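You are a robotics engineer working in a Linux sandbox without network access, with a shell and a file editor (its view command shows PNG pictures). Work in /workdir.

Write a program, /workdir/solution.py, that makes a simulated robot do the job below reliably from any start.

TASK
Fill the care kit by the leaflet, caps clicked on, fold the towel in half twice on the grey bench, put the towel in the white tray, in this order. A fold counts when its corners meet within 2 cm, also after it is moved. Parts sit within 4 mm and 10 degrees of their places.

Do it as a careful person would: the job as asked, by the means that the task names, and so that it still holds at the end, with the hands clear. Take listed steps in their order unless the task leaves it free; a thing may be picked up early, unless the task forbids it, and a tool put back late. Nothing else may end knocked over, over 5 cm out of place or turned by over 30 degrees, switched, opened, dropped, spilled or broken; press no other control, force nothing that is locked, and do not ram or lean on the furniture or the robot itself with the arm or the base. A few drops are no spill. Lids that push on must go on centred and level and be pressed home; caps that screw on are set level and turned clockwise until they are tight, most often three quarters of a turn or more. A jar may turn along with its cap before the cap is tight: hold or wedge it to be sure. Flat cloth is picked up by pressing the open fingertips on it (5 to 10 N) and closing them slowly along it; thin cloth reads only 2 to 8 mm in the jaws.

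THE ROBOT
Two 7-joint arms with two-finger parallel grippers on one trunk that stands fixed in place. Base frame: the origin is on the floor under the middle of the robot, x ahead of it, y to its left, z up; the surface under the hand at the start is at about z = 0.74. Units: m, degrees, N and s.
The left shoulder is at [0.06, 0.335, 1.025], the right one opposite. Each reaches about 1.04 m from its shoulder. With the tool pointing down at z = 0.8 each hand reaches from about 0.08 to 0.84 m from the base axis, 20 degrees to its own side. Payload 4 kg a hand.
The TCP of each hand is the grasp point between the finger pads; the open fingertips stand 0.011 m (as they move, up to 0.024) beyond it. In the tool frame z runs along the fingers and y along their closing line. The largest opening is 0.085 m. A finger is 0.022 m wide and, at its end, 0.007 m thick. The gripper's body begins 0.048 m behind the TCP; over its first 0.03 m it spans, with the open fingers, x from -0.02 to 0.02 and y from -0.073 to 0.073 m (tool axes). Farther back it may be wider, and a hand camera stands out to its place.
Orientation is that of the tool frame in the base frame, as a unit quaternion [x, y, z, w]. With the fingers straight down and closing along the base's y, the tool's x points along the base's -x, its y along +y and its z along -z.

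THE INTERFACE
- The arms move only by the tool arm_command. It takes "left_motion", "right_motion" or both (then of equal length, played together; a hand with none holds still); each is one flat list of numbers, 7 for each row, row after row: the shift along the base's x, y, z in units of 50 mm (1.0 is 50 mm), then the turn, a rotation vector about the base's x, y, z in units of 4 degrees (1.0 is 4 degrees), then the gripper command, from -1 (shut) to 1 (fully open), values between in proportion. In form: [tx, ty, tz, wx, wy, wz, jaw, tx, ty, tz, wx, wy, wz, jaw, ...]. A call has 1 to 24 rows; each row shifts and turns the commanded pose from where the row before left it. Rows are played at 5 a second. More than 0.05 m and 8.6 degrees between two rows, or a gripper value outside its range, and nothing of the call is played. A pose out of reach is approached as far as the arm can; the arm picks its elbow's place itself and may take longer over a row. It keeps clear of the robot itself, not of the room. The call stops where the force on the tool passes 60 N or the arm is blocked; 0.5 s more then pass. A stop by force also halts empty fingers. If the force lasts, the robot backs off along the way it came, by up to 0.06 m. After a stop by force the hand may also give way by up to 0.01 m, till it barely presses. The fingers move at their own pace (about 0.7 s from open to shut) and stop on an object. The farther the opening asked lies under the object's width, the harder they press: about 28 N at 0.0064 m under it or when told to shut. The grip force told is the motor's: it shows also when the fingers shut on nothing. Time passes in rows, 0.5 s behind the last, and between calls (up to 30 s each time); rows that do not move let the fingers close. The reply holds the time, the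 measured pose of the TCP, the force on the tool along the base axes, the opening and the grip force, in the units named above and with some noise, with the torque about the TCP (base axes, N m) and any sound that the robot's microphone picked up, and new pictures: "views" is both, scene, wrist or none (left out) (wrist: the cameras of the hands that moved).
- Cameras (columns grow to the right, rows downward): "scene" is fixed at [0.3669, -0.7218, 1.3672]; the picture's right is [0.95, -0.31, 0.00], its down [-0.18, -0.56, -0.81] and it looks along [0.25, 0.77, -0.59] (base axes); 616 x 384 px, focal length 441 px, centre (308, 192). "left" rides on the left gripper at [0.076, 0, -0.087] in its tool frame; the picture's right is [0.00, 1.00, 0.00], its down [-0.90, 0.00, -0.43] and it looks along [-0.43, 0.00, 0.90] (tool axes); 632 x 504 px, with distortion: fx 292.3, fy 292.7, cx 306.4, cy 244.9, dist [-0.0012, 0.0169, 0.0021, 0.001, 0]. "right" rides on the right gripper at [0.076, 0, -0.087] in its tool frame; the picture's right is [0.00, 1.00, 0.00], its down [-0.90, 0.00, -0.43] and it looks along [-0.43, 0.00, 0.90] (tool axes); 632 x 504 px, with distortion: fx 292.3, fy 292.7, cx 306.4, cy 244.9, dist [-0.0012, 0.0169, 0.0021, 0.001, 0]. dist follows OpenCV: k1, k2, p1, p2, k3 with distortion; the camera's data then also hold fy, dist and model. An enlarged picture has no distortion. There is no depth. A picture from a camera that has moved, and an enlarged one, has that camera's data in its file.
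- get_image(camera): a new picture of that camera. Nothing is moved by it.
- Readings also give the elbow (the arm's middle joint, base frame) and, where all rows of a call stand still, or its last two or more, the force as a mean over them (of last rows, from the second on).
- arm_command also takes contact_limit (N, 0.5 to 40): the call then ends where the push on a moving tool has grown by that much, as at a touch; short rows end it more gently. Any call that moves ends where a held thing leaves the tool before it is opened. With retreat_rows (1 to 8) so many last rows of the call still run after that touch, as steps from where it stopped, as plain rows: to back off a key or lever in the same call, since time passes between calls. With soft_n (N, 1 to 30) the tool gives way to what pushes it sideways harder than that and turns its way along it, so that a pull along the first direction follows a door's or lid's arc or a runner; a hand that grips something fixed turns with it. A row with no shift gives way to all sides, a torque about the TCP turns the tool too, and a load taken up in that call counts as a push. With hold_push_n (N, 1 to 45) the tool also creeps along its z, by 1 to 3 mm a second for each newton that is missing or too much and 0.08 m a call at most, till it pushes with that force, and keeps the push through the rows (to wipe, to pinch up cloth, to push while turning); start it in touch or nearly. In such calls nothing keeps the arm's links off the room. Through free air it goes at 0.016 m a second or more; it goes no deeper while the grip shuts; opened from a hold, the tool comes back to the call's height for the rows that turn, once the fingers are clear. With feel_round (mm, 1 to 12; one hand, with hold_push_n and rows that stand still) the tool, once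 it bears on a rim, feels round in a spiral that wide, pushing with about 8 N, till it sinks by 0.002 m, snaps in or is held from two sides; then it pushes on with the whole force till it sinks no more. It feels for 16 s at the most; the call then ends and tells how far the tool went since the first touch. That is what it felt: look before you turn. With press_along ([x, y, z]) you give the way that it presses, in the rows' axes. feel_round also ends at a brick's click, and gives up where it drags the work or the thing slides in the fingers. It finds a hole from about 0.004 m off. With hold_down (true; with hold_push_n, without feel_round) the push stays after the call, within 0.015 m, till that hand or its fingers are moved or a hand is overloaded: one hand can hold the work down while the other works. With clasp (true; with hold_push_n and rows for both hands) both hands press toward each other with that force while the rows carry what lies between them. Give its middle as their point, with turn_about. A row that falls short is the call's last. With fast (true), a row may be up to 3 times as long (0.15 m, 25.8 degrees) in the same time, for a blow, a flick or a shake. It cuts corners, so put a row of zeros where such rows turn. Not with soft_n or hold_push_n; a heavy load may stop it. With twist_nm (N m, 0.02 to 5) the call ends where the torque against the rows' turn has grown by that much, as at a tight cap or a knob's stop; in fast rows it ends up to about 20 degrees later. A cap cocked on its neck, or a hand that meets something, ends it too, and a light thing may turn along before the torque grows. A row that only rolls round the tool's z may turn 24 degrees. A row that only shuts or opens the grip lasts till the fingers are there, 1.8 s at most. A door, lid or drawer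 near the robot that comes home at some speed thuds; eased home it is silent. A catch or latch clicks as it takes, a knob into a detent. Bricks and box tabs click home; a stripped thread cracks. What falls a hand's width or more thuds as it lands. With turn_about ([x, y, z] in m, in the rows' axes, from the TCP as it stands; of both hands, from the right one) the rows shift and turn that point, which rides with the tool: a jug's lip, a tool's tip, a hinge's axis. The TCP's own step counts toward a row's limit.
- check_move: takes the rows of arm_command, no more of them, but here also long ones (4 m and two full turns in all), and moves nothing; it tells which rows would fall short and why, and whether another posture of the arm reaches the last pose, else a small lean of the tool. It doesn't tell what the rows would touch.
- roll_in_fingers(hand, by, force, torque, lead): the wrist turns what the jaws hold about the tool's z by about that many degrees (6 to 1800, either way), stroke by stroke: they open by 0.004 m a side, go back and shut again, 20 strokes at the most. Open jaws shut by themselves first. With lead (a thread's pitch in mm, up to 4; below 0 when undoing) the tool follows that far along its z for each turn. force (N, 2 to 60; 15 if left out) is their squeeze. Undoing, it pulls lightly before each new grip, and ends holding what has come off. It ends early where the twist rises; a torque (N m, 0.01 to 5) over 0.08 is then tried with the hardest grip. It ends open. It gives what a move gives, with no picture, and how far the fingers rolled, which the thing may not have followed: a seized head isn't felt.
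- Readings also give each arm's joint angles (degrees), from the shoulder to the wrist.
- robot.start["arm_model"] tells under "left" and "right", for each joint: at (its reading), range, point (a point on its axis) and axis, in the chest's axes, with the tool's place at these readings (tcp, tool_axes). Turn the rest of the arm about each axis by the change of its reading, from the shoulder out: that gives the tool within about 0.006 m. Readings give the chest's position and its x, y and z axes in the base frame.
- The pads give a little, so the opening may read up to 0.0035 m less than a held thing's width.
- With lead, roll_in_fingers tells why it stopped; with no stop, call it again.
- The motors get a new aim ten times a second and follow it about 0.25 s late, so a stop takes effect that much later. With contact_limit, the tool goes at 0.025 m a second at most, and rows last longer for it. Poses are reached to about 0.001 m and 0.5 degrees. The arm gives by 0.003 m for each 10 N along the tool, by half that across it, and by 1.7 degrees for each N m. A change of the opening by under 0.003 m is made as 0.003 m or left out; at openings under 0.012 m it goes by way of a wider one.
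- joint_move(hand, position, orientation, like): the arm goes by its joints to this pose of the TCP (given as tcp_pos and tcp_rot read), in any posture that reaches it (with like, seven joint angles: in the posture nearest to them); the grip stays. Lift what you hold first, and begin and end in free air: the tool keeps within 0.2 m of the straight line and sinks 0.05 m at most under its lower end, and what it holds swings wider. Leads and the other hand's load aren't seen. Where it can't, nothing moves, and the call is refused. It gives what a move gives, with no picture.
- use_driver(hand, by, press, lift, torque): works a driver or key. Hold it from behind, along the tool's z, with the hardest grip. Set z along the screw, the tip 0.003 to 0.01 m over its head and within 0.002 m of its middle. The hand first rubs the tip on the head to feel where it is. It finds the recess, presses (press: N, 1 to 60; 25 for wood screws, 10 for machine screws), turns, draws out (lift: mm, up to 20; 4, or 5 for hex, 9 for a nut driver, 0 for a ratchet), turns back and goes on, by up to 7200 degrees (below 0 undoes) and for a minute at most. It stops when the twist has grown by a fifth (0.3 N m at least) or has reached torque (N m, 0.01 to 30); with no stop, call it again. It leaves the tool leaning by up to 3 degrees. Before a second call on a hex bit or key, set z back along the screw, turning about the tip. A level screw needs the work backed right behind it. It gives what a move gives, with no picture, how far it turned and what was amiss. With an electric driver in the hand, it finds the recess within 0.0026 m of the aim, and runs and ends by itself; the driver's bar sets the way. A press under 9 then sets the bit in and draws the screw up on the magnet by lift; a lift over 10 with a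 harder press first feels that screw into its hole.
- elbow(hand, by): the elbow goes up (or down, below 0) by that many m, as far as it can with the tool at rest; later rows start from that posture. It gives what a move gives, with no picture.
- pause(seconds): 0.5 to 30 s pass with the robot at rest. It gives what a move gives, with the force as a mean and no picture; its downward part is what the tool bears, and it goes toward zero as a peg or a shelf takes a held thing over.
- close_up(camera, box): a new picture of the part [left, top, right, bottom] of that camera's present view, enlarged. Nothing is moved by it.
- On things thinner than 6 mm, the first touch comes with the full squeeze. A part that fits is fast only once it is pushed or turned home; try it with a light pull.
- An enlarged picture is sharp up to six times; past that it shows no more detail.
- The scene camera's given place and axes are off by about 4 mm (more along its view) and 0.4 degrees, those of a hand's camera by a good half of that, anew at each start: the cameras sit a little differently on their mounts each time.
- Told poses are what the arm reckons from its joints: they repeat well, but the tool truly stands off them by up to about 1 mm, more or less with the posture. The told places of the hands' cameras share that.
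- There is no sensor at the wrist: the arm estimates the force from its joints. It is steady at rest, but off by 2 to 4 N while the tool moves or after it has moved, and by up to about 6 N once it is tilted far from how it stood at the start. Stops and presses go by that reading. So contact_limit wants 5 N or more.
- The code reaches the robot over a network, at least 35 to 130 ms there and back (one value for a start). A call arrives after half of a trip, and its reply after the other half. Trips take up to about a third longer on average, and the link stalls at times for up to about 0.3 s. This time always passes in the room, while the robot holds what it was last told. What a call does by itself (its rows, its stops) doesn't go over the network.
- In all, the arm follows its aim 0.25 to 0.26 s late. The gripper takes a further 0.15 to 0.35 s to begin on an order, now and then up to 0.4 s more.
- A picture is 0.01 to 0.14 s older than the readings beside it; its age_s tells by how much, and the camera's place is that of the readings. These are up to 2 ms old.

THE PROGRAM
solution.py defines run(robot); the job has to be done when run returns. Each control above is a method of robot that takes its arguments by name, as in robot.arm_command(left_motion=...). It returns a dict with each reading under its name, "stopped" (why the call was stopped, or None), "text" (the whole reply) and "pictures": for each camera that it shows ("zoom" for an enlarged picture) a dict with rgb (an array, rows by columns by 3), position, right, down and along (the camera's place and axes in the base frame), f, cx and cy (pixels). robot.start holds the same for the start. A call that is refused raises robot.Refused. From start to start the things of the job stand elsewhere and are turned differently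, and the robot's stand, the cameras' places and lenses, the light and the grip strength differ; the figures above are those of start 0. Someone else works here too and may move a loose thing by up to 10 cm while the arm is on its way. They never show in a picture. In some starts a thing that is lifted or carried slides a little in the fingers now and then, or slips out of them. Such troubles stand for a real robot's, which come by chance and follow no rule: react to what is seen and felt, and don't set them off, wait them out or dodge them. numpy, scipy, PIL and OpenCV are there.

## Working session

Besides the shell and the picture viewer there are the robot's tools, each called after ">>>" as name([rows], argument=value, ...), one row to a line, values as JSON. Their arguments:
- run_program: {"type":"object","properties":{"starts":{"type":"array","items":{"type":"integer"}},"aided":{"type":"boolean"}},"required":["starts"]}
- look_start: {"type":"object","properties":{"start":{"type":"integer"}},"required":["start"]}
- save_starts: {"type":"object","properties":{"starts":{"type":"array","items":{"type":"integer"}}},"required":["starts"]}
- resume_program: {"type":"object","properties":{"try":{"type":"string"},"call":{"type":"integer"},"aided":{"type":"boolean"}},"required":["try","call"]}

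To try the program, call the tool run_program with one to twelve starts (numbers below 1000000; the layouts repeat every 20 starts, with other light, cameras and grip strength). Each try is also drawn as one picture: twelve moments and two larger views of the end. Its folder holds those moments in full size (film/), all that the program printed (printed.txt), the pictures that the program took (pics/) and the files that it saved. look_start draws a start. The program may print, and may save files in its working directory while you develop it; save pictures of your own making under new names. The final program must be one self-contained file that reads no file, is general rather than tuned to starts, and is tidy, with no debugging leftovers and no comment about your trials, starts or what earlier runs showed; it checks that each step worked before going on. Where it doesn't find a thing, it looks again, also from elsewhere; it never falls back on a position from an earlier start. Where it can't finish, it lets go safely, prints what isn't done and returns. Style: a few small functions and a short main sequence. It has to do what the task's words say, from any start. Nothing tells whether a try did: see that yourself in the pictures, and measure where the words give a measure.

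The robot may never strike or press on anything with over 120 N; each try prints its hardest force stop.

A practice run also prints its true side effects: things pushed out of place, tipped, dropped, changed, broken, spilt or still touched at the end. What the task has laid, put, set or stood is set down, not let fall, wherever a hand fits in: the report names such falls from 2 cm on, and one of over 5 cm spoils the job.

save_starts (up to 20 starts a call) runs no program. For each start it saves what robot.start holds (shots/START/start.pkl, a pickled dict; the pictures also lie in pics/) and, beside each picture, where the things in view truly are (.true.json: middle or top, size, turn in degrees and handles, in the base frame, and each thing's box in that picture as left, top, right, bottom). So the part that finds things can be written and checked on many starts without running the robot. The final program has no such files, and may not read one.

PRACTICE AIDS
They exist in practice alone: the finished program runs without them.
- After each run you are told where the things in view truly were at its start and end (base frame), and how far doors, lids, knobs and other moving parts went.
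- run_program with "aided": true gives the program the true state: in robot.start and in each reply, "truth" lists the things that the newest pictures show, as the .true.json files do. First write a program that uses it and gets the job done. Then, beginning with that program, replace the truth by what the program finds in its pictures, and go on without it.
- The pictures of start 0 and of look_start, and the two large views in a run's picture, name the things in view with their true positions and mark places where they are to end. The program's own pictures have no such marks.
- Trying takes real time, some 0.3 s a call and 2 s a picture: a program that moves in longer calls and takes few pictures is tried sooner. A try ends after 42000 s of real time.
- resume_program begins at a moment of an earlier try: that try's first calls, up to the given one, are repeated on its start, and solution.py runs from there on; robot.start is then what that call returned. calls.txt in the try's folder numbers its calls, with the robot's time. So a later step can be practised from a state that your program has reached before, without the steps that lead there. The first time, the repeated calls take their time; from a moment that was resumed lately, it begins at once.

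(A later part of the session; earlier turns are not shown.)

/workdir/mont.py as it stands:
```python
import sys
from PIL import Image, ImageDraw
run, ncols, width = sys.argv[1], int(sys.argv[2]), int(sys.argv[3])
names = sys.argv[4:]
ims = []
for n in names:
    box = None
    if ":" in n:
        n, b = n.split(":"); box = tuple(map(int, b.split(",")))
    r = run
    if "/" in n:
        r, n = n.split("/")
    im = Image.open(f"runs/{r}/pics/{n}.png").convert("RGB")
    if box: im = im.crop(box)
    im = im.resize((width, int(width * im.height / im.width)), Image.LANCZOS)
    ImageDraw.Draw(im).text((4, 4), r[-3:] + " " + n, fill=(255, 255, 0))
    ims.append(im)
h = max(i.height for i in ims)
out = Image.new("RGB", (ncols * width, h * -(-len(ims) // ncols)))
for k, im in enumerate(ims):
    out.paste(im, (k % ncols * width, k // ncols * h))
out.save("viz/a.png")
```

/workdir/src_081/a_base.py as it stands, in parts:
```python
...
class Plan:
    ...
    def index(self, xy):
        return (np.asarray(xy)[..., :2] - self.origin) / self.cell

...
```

View /workdir/viz/a.png

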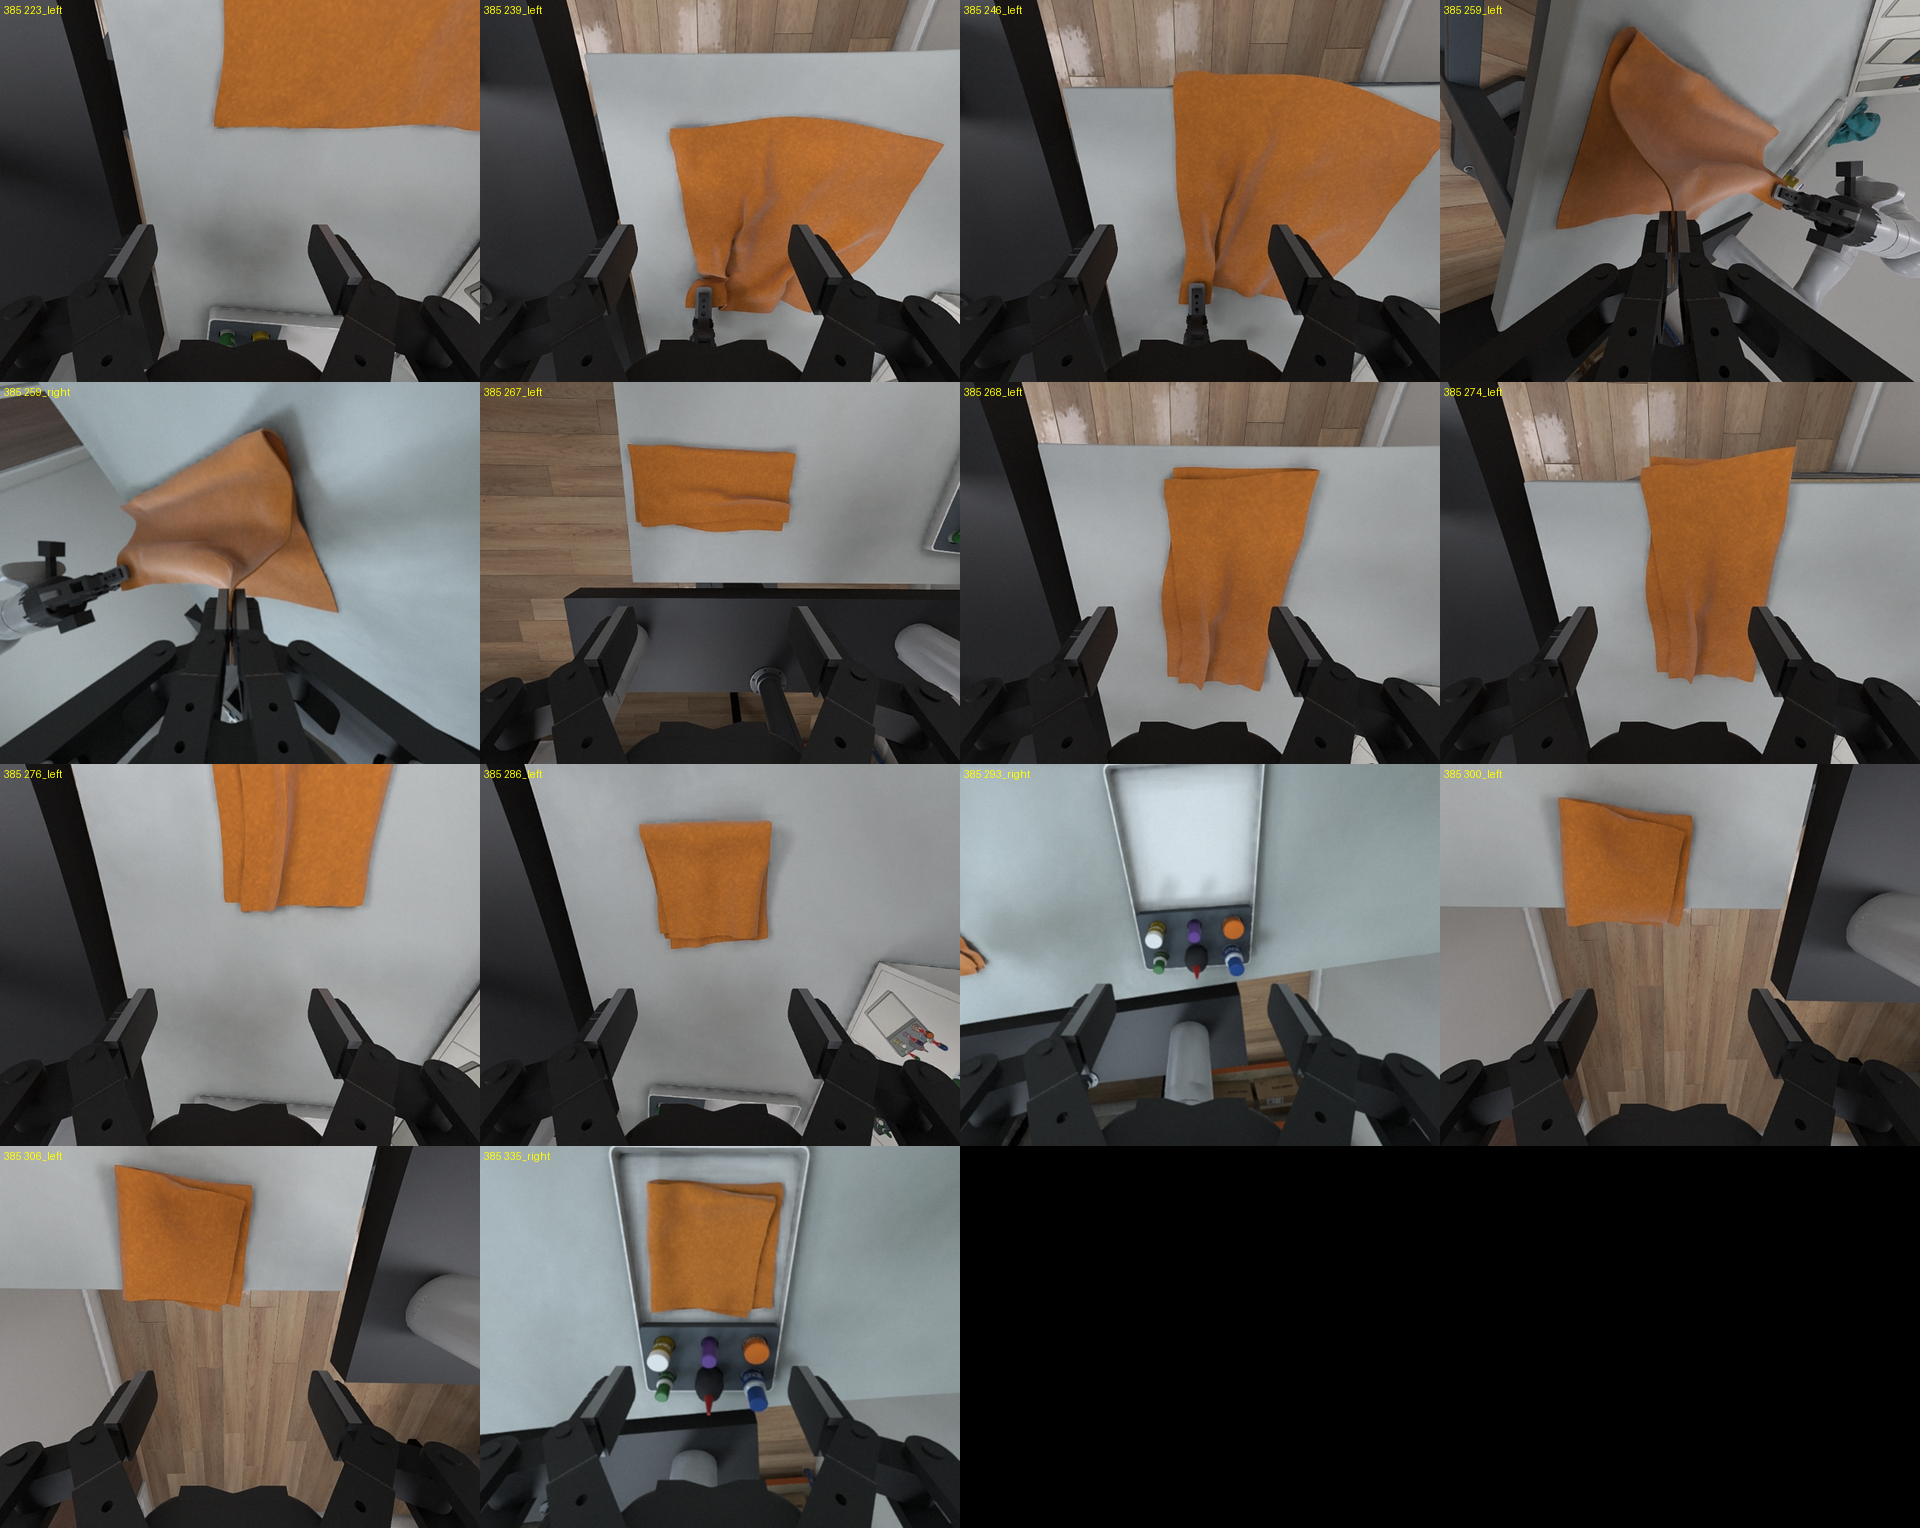

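```bash
cd /workdir; cat dev.py | head -150
```

```text
import time, json, glob, os, sys, numpy as np, cv2
T0=time.time()
LOG=open('log.txt','a') if 'runs/' in os.getcwd() else sys.stdout
def log(*a):
    print(*a,file=LOG,flush=True)
def truth(r,name,key='centre'):
    for x in r.get('truth') or []:
        if x['name']==name and key in x: return x
def note(self,tag):
    r=self.arms.reply; t=truth(r,'towel')
    log(f"{tag:10s} t{r['t']:.1f} real{time.time()-T0:.0f} stop={str(r['stopped'])[:40]}",*[f"|{h[0]} {np.round(r[h+'_tcp_pos'],3).tolist()} F{r[h+'_force']} w{r[h+'_gripper_width']*1000:.1f}" for h in('left','right')])
    if t: log('     ',(np.array(t['own_corners'])*1000-[0,0,740]).round().astype(int).tolist(),t['lies_open'],t['top_z'])
def loadpic(f):
    d=json.load(open(f[:-4]+'.json')); d={k:(np.array(v) if isinstance(v,list) else v) for k,v in d.items()}
    d['rgb']=cv2.imread(f)[:,:,::-1].copy(); return d
def start_no():
    return int(os.getcwd().split('start')[-1])
BENCH={0:(.748,-.236),1:(.648,-.286),2:(.698,-.336),3:(.748,-.336),4:(.698,-.286),5:(.598,-.336),6:(.748,-.186),7:(.798,-.386),8:(.598,-.336),9:(.748,-.236),10:(.598,-.386),11:(.598,-.386),12:(.598,-.336),13:(.698,-.336),14:(.698,-.286),15:(.648,-.336),16:(.748,-.336),17:(.748,-.236),18:(.648,-.186),19:(.648,-.286)}
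def install(sol):
    sol.print=log
    if hasattr(sol,'Towel'): sol.Towel.note=note
    if hasattr(sol,'Kit'): sol.Kit.note=kitnote
    play=sol.Arms.play
    def p(self,paths,**o):
        why=play(self,paths,**o)
        if why and 'as was asked' not in why:
            log('!!',why,{h:np.round(v[-1],3).tolist() for h,v in paths.items()}); (lambda *a: None)('!!',[l for l in self.reply['text'].split('\n') if not any(k in l for k in('chest','torque','elbow:','grip','tcp_rot'))])
        return why
    sol.Arms.play=p
def watch(robot,arms):
    """log every call with a sound, and things that moved while not held (aided only)"""
    TR={t['name']:t for t in robot.start.get('truth') or [] if 'centre' in t}; HELD={}
    cmd=robot.arm_command; JL=open('joints.jsonl','a')
    def arm_command(**k):
        r=cmd(**k)
        JL.write(json.dumps({'t':r['t'],'stop':r['stopped'],'opt':{a:b for a,b in k.items() if 'motion' not in a},'rows':max(len(v) for a,v in k.items() if 'motion' in a)//7,**{h:{'p':r[h+'_tcp_pos'],'q':r[h+'_tcp_rot'],'j':r[h+'_joint angles'],'e':r[h+'_elbow'],'f':r[h+'_force'],'w':r[h+'_gripper_width']} for h in('left','right') if h+'_motion' in k},'text':r['text'].split('\n')[:2]})+'\n'); JL.flush()
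        snd=[l for l in r['text'].split('\n') if 'heard' in l]
        if snd: log('   ',snd,r['t'])
        for t in r.get('truth') or []:
            if 'centre' not in t or t['name']=='towel': continue
            old=TR.get(t['name']); TR[t['name']]=t; n=t['name']
            rel=np.subtract(t['centre'],r['right_tcp_pos'])
            if np.linalg.norm(rel[:2])<0.012 and r['right_grip_force']>8: TR[n]=None
            elif old and np.linalg.norm(np.subtract(old['centre'],t['centre']))>0.003: log('  MOVED',n,old['centre'],t['centre'],old['yaw'],t['yaw'],t['tilt'],'t',r['t'],'tcp',r['right_tcp_pos'])
        return r
    robot.arm_command=arm_command

def kitnote(self,part,shift):
    import kd; sol=sys.modules[type(self).__module__]
    r=self.arms.reply; a=truth(r,kd.NAMES[part.name])
    if not a: return
    if part.onto: b=np.array(truth(r,kd.NAMES[part.onto])['centre'][:2])
    else: return log('  true tilt',a['tilt'])
    R=sol.rotation(self.arms.pose['right']).inv()
    log('  aimerr',(R.apply(sol.at_height(shift[:2]-(b-a['centre'][:2]),0.))*1000).round(1)[:2].tolist(),a['tilt'])

PICS={}
def count_pics(robot):
    """keep the newest truth, so that pictures can be paired with it"""
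    for name in('arm_command','get_image','close_up'):
        def wrap(f):
            def g(**k):
                r=f(**k)
                if r.get('pictures'): PICS.update(r['pictures']); PICS['truth']=truth(r,'towel') or PICS.get('truth')
                return r
            return g
        setattr(robot,name,wrap(getattr(robot,name)))
def snap(arms,tag,hand,corner,out):
    import pickle
    n=len(glob.glob('snap_*.pkl'))
    pickle.dump(dict(tag=tag,hand=hand,corner=corner,out=out,wide=PICS[hand],zoom=PICS['zoom'],truth=truth(arms.reply,'towel')),open(f'snap_{n:02d}.pkl','wb'))
```

```bash
cd /workdir; cat t55.py; cat z2.py; cat exp_towel20.py; cat freeze.sh; ls runs | cut -c1-3 | sort | uniq -c | tail -32 | tr '\n' ' '; du -sh runs; df -h . | tail -1
```

```text
"""corner offsets from the bottom corner: after fold 2, and in the tray (in the lay frame)"""
import sys,glob,re,numpy as np,itertools
A=[];B=[]
for r in sys.argv[1:]:
  for d in sorted(glob.glob(f'runs/{r}_start*')):
    L=open(d+'/log.txt').read().split('\n')
    C=lambda i:np.array(eval(L[i+1].strip().split(']]')[0]+']]'))
    f2=[i for i,l in enumerate(L) if l.startswith('FOLD2')]; tr=[l for l in L if l.startswith('in tray')]; en=[i for i,l in enumerate(L) if l.startswith('END')]
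    if not f2 or not tr: continue
    e=C(f2[-1]); t=np.array(eval(tr[-1][8:]),float)
    for k in range(4):
        if (t.mean(0)<0).all(): break
        t=t@np.array([[0,1],[-1,0]])
    t=np.c_[t,C(en[-1])[:,2]]
    f=lambda e:str([(e[j]-e[3]).astype(int).tolist() for j in(0,1,2)]).replace(', ',',')
    sl=[i for i,l in enumerate(L) if l.startswith('slid') and i>f2[-1]]; s=C(sl[0]); gr=C([i for i,l in enumerate(L) if l.startswith('gripped')][-1])
    m=lambda c:round(max(np.linalg.norm(a-b) for a,b in itertools.combinations(c,2)))
    print(d[5:8],d[-3:],'F2',f(e),m(e),'slid',m(s),'grip',m(gr),'END',f(t),m(t),'at',t[3].astype(int).tolist())
"""z2.py ncols width  RUN_start:tag:cam[:w] ...  (tag may be regex; cam scene/left/right; w = wide picture)"""
import sys,glob,pickle,re,numpy as np,cv2
from sol import project
cols,W=int(sys.argv[1]),int(sys.argv[2]); tiles=[]
for a in sys.argv[3:]:
    run,tag,cams,*w=a.split(':')
    r,ss=run.split('_')
    for s in ss.split(','):
      for f in sorted(glob.glob(f'runs/{r}_start{s}/snap_*.pkl')):
        name=f.split('snap_')[-1][:-4]
        if not re.fullmatch(r'(\d+_)?('+tag+')(_\\w+)?',name): continue
        d=pickle.load(open(f,'rb'))
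        for cam in cams.split(','):
            p=d['wide' if w else 'zoom'].get(cam)
            if p is None: continue
            im=p['rgb'][:,:,::-1].copy(); k=W/im.shape[1]; im=cv2.resize(im,(W,int(W*0.8)),interpolation=cv2.INTER_AREA); ky=im.shape[0]/p['rgb'].shape[0]
            for j,(u,v) in enumerate(project(p,d['corners'])):
                if abs(u)<5000 and abs(v)<5000: cv2.circle(im,(int(u*k),int(v*ky)),2,[(0,0,255),(0,255,0),(255,0,0),(255,0,255)][j],-1)
            cv2.putText(im,f'{s} {name} {cam[0]}',(3,12),0,0.42,(0,0,0),3); cv2.putText(im,f'{s} {name} {cam[0]}',(3,12),0,0.42,(255,255,255),1)
            tiles.append(im)
while len(tiles)%cols: tiles.append(tiles[0]*0)
cv2.imwrite('viz/a.png',np.vstack([np.hstack(tiles[i:i+cols]) for i in range(0,len(tiles),cols)]))
print(len(tiles))
import sys; sys.path.insert(0,'/workdir')
import os, sol, dev, json, pickle, glob, copy
from sol import *
dev.install(sol)
CFG={}
def corners(self):
    t=dev.truth(self.arms.reply,'towel') or dev.PICS.get('truth')
    return np.array(t['own_corners'])
def nearest(self,p):
    c=corners(self); return c[np.linalg.norm(c-p,axis=1).argmin()]
def in_tool(p,c): return rotation(p).inv().apply(c-fingertip(p))
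mm=lambda v:(np.asarray(v)*1000).round().astype(int).tolist()
# tag: (hand whose fingertips the scene camera enlarges or 'c' for the corners, hand cameras to take)
SHOTS={'lifted':(None,[]),'gripped':(None,['left']),'FOLD1':(None,[]),'FOLD2':(None,[]),'look':(None,[]),'END':(None,[]),
       'laid':('c',[]),'pat':('left',[]),'off':(None,[]),'find':(None,[]),'arc':(None,[]),'over':('left',[]),'offered':('left',['right']),'passed':('right',[]),'bent':('right',[]),'combed':('right',['right']),'rightgrip':('right',[])}
def note(self,tag,value=None):
    arms=self.arms; c=corners(self); arms.mount['scene']=np.zeros(6); CFG['towel']=self
    if tag=='tip': return dev.log('   tip err',mm(value-nearest(self,value)))
    if tag.endswith(' off'):
        p=arms.pose[tag.split()[0]]; d=np.linalg.norm(c-fingertip(p),axis=1)
        return dev.log('   ',tag,[mm(in_tool(p,k)) for k in c[d<max(0.1,d.min()+1e-6)]],'w',round(arms.width(tag.split()[0])*1000,1))
    if tag=='near':
        b=c[np.argsort(c[:,2])[:2]]; b=b[np.argsort(-b[:,1])]
        return dev.log('   near err',[(mm(value[h][0]-b[k,:2]),'z',mm(b[k,2]-0.74),'gap',mm(value[h][1])) for k,h in enumerate(HANDS)],mm(np.linalg.norm(value['left'][0]-value['right'][0])))
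    if tag=='stack':
        return dev.log('   stack err',[mm(value-k[:2]) for k in c[np.argsort(c[:,1])[:2]]])
    dev.note(self,tag); tag=tag.split()[0]
    if tag=='look':
        CFG.setdefault('t0',arms.reply['t'])
        if arms.reply['t']-CFG['t0']>LIMIT: raise Failed('dev time limit')
    if tag not in SHOTS: return
    who,cams=SHOTS[tag]; pics={h:p for h,p in (arms.reply.get('pictures') or {}).items() if h in HANDS}; zoom={}
    if who:
        point=c.mean(axis=0) if who=='c' else fingertip(arms.pose[who])-0.04*UP
        zoom['scene']=arms.close_up('scene',arms.robot.start['pictures']['scene'],point,0.16)
    if tag in('FOLD2','END'):
        h='left' if tag=='FOLD2' else 'right'; zoom[h]=arms.close_up(h,arms.seen(h),c.mean(axis=0),0.05)
        zoom['scene']=arms.close_up('scene',arms.robot.start['pictures']['scene'],c.mean(axis=0),0.16)
    for h in cams:
        if h not in pics: pics[h]=arms.robot.get_image(camera=h)['pictures'][h]
    n=len(glob.glob('snap_*.pkl'))
    pickle.dump(dict(tag=tag,t=arms.reply['t'],wide={h:remounted(p,arms.mount[h]) for h,p in pics.items()},zoom=zoom,corners=c,pose={h:p.copy() for h,p in arms.pose.items()}),open(f'snap_{n:02d}_{tag}.pkl','wb'))
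Towel.note=note
KIT=False
real_survey=Towel.survey_bench
def survey(self):
    CFG['towel']=self; dev.log('KIT done',self.arms.reply['t']); real_survey(self)
Towel.survey_bench=survey
if not KIT:
    Kit.fill=lambda self:None
    Kit.locate_tray=lambda self:np.array([CFG['towel'].front+0.24,CFG['towel'].left-0.23,0.0])
real_check=Towel.check_stowed
def check(self,tray):
    try: real_check(self,tray)
    finally: dev.log('in tray',mm(to_frame(tray,corners(self))-POCKET))
Towel.check_stowed=check
def stop(self): raise Failed('dev stop')
if not os.environ.get('SMOKE'): Kit.locate_tray=stop
def once(key):
    if CFG.get('mode')==key and not CFG.get('done'): return True
real_near,real_tip,real_left,real_edge,real_outer=sol.near_corners,Towel.hanging_tip,Towel.take_left,Towel.take_edge,sol.outermost
def near(points,found):
    r=real_near(points,found)
    if r and once('P'): CFG['done']=True; dev.log('PROVOKED P'); return None
    return r
def edge(self,*a):
    CFG['F']=CFG.get('F',0)+1
    try: return real_edge(self,*a)
    except Spoilt: CFG['done']=CFG.get('done') or CFG.get('armed'); raise
def tip(self,views,place):
    if once(f"R{CFG['F']}"): CFG['armed']=True; dev.log('PROVOKED R'); return None
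    return real_tip(self,views,place)
def left(self,place,grip):
    if once(f"L{CFG['F']}"): CFG['armed']=True; dev.log('PROVOKED L'); raise Spoilt('provoked')
    return real_left(self,place,grip)
def outer(points,corner,reach):
    p,g=real_outer(points,corner,reach)
    if reach<0.05 and once('B'): CFG['done']=True; dev.log('PROVOKED B'); return p,0.02
    return p,g
sol.near_corners,Towel.hanging_tip,Towel.take_left,Towel.take_edge,sol.outermost=near,tip,left,edge,outer
MODES=['P','R1','L1','R2','L2','B']
def run(robot):
    dev.watch(robot,None); dev.count_pics(robot); CFG.clear()
    if not os.environ.get('SMOKE'): CFG['mode']=MODES[dev.start_no()%6]; dev.log('MODE',CFG['mode'])
    sol.run(robot)
LIMIT=450
#!/bin/sh
# freeze.sh DRIVER RUN: solution.py = the dev driver on a frozen copy of the source
cd /workdir; ./build.sh; cp sol.py sol_$2.py; rm -rf src_$2; cp -r src src_$2
sed -e "s/^import os, sol,/import os, sol_$2 as sol,/" -e "s/^from sol import/from sol_$2 import/" $1.py > solution.py; head -3 solution.py
     12 050       2 051      12 052      12 053       1 054       1 055      12 056      12 057       1 058      12 059      12 060      12 061      12 062      12 063       1 064       1 065       1 066       1 067       1 068       1 069      12 070       1 071       1 072       1 073       1 074       1 075       1 076      12 077      12 078      12 079      12 080      12 081 15G	runs
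/dev/vda        252G   19G   63G  23% /
```

```bash
cd /workdir; cat > t63.py <<'EOF'
"""fold 1 offsets (top - bottom) left and right, against fold 2 and END spread"""
import sys,glob,numpy as np,itertools
m=lambda c:round(max(np.linalg.norm(a-b) for a,b in itertools.combinations(c,2)))
for r in sys.argv[1:]:
  for d in sorted(glob.glob(f'runs/{r}_start*')):
    try: L=open(d+'/log.txt').read().split('\n')
    except: continue
    C=lambda i:np.array(eval(L[i+1].strip().split(']]')[0]+']]'))
    idx=lambda s:[i for i,l in enumerate(L) if l.startswith(s)]
    for i in idx('FOLD1'):
        c=C(i); o=np.argsort(-c[:,1]); out=[]
        la=C([j for j in idx('landed') if j<i][-1]); ar=C([j for j in idx('arc') if j<i][-1])
        for pair in(o[:2],o[2:]):
            b,t=pair[np.argsort(ar[pair,2])]
            out.append(f"{b}{t} land {str((la[t]-la[b])[:2].tolist()):10s} -> {str((c[t]-c[b]).tolist()):14s}")
        f2=[j for j in idx('FOLD2') if j>i]; en=[j for j in idx('END') if j>i]
        print(d[5:8],d[-3:],*out,'F2',m(C(f2[0])) if f2 else '-','END',m(C(en[0])) if en else '-','P',len([j for j in idx('pressed') if j<i]),'F',len([j for j in idx('held') if j<i]))
EOF
python3 t63.py 070 077 078 080
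```

```text
070 320 21 land [7, -7]    -> [-3, -4, 0]    30 land [15, 12]   -> [3, 0, 16]     F2 12 END 11 P 1 F 2
070 321 21 land [9, -13]   -> [3, -7, 2]     30 land [10, 7]    -> [6, -4, 10]    F2 18 END 26 P 1 F 2
070 322 21 land [8, -2]    -> [-4, -1, 2]    30 land [15, 12]   -> [-2, 1, 6]     F2 12 END 10 P 1 F 2
070 323 21 land [7, -11]   -> [6, -7, 1]     30 land [11, 8]    -> [0, 1, 2]      F2 16 END 31 P 1 F 2
070 324 21 land [10, -3]   -> [0, -1, 2]     30 land [13, 5]    -> [2, 2, 4]      F2 8 END 29 P 1 F 2
070 325 21 land [11, -9]   -> [-1, -6, 2]    30 land [17, 15]   -> [5, 2, 12]     F2 17 END 14 P 1 F 2
070 326 10 land [-2, -12]  -> [-10, 0, 15]   23 land [27, 13]   -> [22, 1, 12]    F2 21 END 16 P 2 F 2
070 327 21 land [5, 0]     -> [-6, -2, 2]    30 land [14, 5]    -> [3, 3, 5]      F2 16 END 13 P 1 F 2
070 328 21 land [8, 0]     -> [-1, 0, 2]     30 land [9, 7]     -> [-4, 3, 7]     F2 13 END 32 P 1 F 2
070 330 21 land [11, -2]   -> [2, 2, 1]      30 land [7, 17]    -> [-8, 5, 6]     F2 12 END 14 P 1 F 2
070 331 21 land [5, -13]   -> [-3, -10, 4]   30 land [17, 16]   -> [6, 0, 11]     F2 15 END 14 P 1 F 2
077 332 21 land [3, -1]    -> [0, 2, 2]      30 land [13, 12]   -> [-5, 0, 6]     F2 11 END 9 P 1 F 2
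077 333 21 land [5, -8]    -> [-3, -4, 0]    30 land [15, 10]   -> [3, -3, 7]     F2 17 END 10 P 1 F 2
077 334 21 land [4, -7]    -> [-7, -9, -1]   30 land [15, 1]    -> [0, 0, 8]      F2 12 END 12 P 1 F 2
077 335 21 land [8, -11]   -> [4, -10, 3]    30 land [10, 8]    -> [3, 0, 9]      F2 18 END 18 P 1 F 2
077 336 12 land [-4, -7]   -> [-10, -6, 12]  03 land [17, 1]    -> [14, -6, 4]    F2 30 END 25 P 5 F 2
077 337 21 land [4, -5]    -> [7, -5, 1]     30 land [17, 6]    -> [7, 0, 3]      F2 19 END 13 P 1 F 2
077 338 21 land [4, -5]    -> [2, -4, 2]     30 land [12, 4]    -> [-2, -2, 8]    F2 20 END 12 P 1 F 2
077 339 21 land [9, -1]    -> [6, 0, 2]      30 land [11, 15]   -> [-5, 2, 8]     F2 13 END 16 P 1 F 2
077 340 21 land [3, -7]    -> [-4, -6, 0]    30 land [12, 5]    -> [-2, 2, 3]     F2 13 END 10 P 1 F 2
077 341 12 land [0, -3]    -> [-16, -4, 0]   03 land [21, -4]   -> [2, -2, 2]     F2 45 END 43 P 4 F 2
077 342 21 land [2, -8]    -> [-3, -5, 1]    30 land [17, 10]   -> [7, -5, 7]     F2 19 END 12 P 1 F 2
077 343 21 land [19, -24]  -> [11, -7, 11]   30 land [15, 9]    -> [4, -3, 10]    F2 35 END 22 P 1 F 2
078 344 21 land [5, -5]    -> [1, 0, 2]      30 land [9, 11]    -> [-1, 3, 1]     F2 16 END - P 2 F 3
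078 345 21 land [2, -13]   -> [-4, -10, -1]  30 land [16, 1]    -> [8, -4, 6]     F2 14 END - P 2 F 4
078 347 23 land [-8, -11]  -> [-11, -9, 0]   10 land [17, 5]    -> [11, -7, 3]    F2 33 END - P 2 F 3
078 349 21 land [8, -8]    -> [3, -3, 3]     30 land [15, 5]    -> [4, -1, 4]     F2 12 END - P 2 F 3
078 351 21 land [1, -10]   -> [-9, -9, -2]   30 land [12, 6]    -> [10, -2, 5]    F2 24 END - P 2 F 4
078 352 21 land [12, -5]   -> [10, -6, 2]    30 land [10, 6]    -> [3, -1, 1]     F2 18 END - P 2 F 4
078 354 21 land [5, -4]    -> [2, 0, 2]      30 land [-1, 10]   -> [-7, 2, 8]     F2 11 END - P 2 F 3
078 355 21 land [8, -5]    -> [11, -6, 2]    30 land [10, 7]    -> [3, 1, 12]     F2 19 END - P 2 F 3
080 370 21 land [7, -15]   -> [4, -11, 2]    30 land [17, 5]    -> [11, -2, 7]    F2 11 END 9 P 1 F 2
080 371 21 land [8, -11]   -> [-2, -6, 5]    30 land [16, 5]    -> [7, 0, 8]      F2 15 END 12 P 1 F 2
080 372 21 land [6, -5]    -> [5, -4, 1]     30 land [18, 2]    -> [6, -3, 7]     F2 18 END 14 P 1 F 2
080 373 21 land [5, -9]    -> [4, -7, 1]     30 land [10, 12]   -> [0, -2, 8]     F2 16 END 11 P 1 F 2
080 374 21 land [3, -16]   -> [0, -13, 0]    30 land [16, 5]    -> [10, -2, 5]    F2 12 END 14 P 1 F 2
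080 375 23 land [7, -18]   -> [3, -15, 2]    10 land [9, -4]    -> [-1, -6, 0]    F2 23 END 12 P 4 F 2
080 376 21 land [8, -11]   -> [5, -11, 2]    30 land [11, 14]   -> [9, 0, 17]     F2 16 END 15 P 1 F 2
080 377 21 land [7, -6]    -> [5, -5, 2]     30 land [9, 7]     -> [-3, 2, 4]     F2 17 END 13 P 1 F 2
080 378 21 land [10, -13]  -> [9, -11, 2]    30 land [23, 3]    -> [12, -7, 1]    F2 20 END 13 P 1 F 2
080 379 21 land [6, -1]    -> [2, 2, 0]      30 land [15, 11]   -> [9, -2, 6]     F2 16 END 9 P 1 F 2
080 380 21 land [11, 5]    -> [3, 7, 0]      30 land [16, 8]    -> [-4, 7, 4]     F2 20 END 21 P 1 F 2
080 381 21 land [1, -1]    -> [-3, 1, 1]     30 land [18, 5]    -> [3, 1, 6]      F2 23 END 15 P 1 F 4
```

```bash
cd /workdir; python3 - <<'EOF'
import glob,json,re
from PIL import Image, ImageDraw
import numpy as np
# find, in the unaided runs, the pictures taken after fold 1
out={}
for d in sorted(glob.glob('runs/081_start*')+glob.glob('runs/063_start*')):
    fs=sorted(glob.glob(d+'/pics/*_left.png'))
    both=[f for f in fs if glob.glob(f.replace('_left','_right'))]
    f=both[-1]; k=fs.index(f)
    out[d[5:]]=[x.split('/')[-1][:-4] for x in fs[k:k+5]]
    print(d[5:],out[d[5:]])
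json.dump(out,open('fold1_pics.json','w'))
EOF
python3 mont.py x 6 320 $(python3 -c "
import json
for r,v in json.load(open('fold1_pics.json')).items():
    if r.startswith('081'): print(f'{r}/{v[1]}:230,60,530,430', f'{r}/{v[3]}:230,0,530,370')")
```

```text
063_start300 ['297_left', '298_left', '305_left', '306_left', '316_left']
063_start301 ['263_left', '264_left', '271_left', '272_left', '283_left']
063_start303 ['259_left', '260_left', '267_left', '268_left', '279_left']
063_start304 ['244_left', '245_left', '252_left', '253_left', '264_left']
063_start306 ['248_left', '250_left', '256_left', '257_left', '268_left']
063_start307 ['260_left', '261_left', '268_left', '269_left', '280_left']
063_start310 ['393_left', '394_left', '401_left', '402_left', '413_left']
063_start315 ['280_left', '281_left', '289_left', '290_left', '301_left']
063_start316 ['251_left', '252_left', '259_left', '260_left', '271_left']
063_start317 ['366_left', '368_left', '374_left', '375_left', '385_left']
063_start318 ['252_left', '253_left', '261_left', '262_left', '273_left']
063_start319 ['246_left', '247_left', '255_left', '256_left', '267_left']
081_start382 ['251_left', '252_left', '258_left', '259_left', '270_left']
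081_start383 ['250_left', '251_left', '257_left', '258_left', '269_left']
081_start384 ['239_left', '240_left', '248_left', '249_left', '260_left']
081_start385 ['267_left', '268_left', '274_left', '276_left', '286_left']
081_start386 ['248_left', '250_left', '257_left', '258_left', '269_left']
081_start387 ['255_left', '256_left', '262_left', '263_left', '274_left']
081_start388 ['245_left', '246_left', '252_left', '253_left', '264_left']
081_start389 ['254_left', '255_left', '261_left', '262_left', '273_left']
081_start390 ['256_left', '257_left', '265_left', '266_left', '277_left']
081_start391 ['252_left', '253_left', '261_left', '262_left', '273_left']
081_start392 ['252_left', '253_left', '259_left', '260_left', '271_left']
081_start393 ['258_left', '259_left', '266_left', '267_left', '278_left']
```

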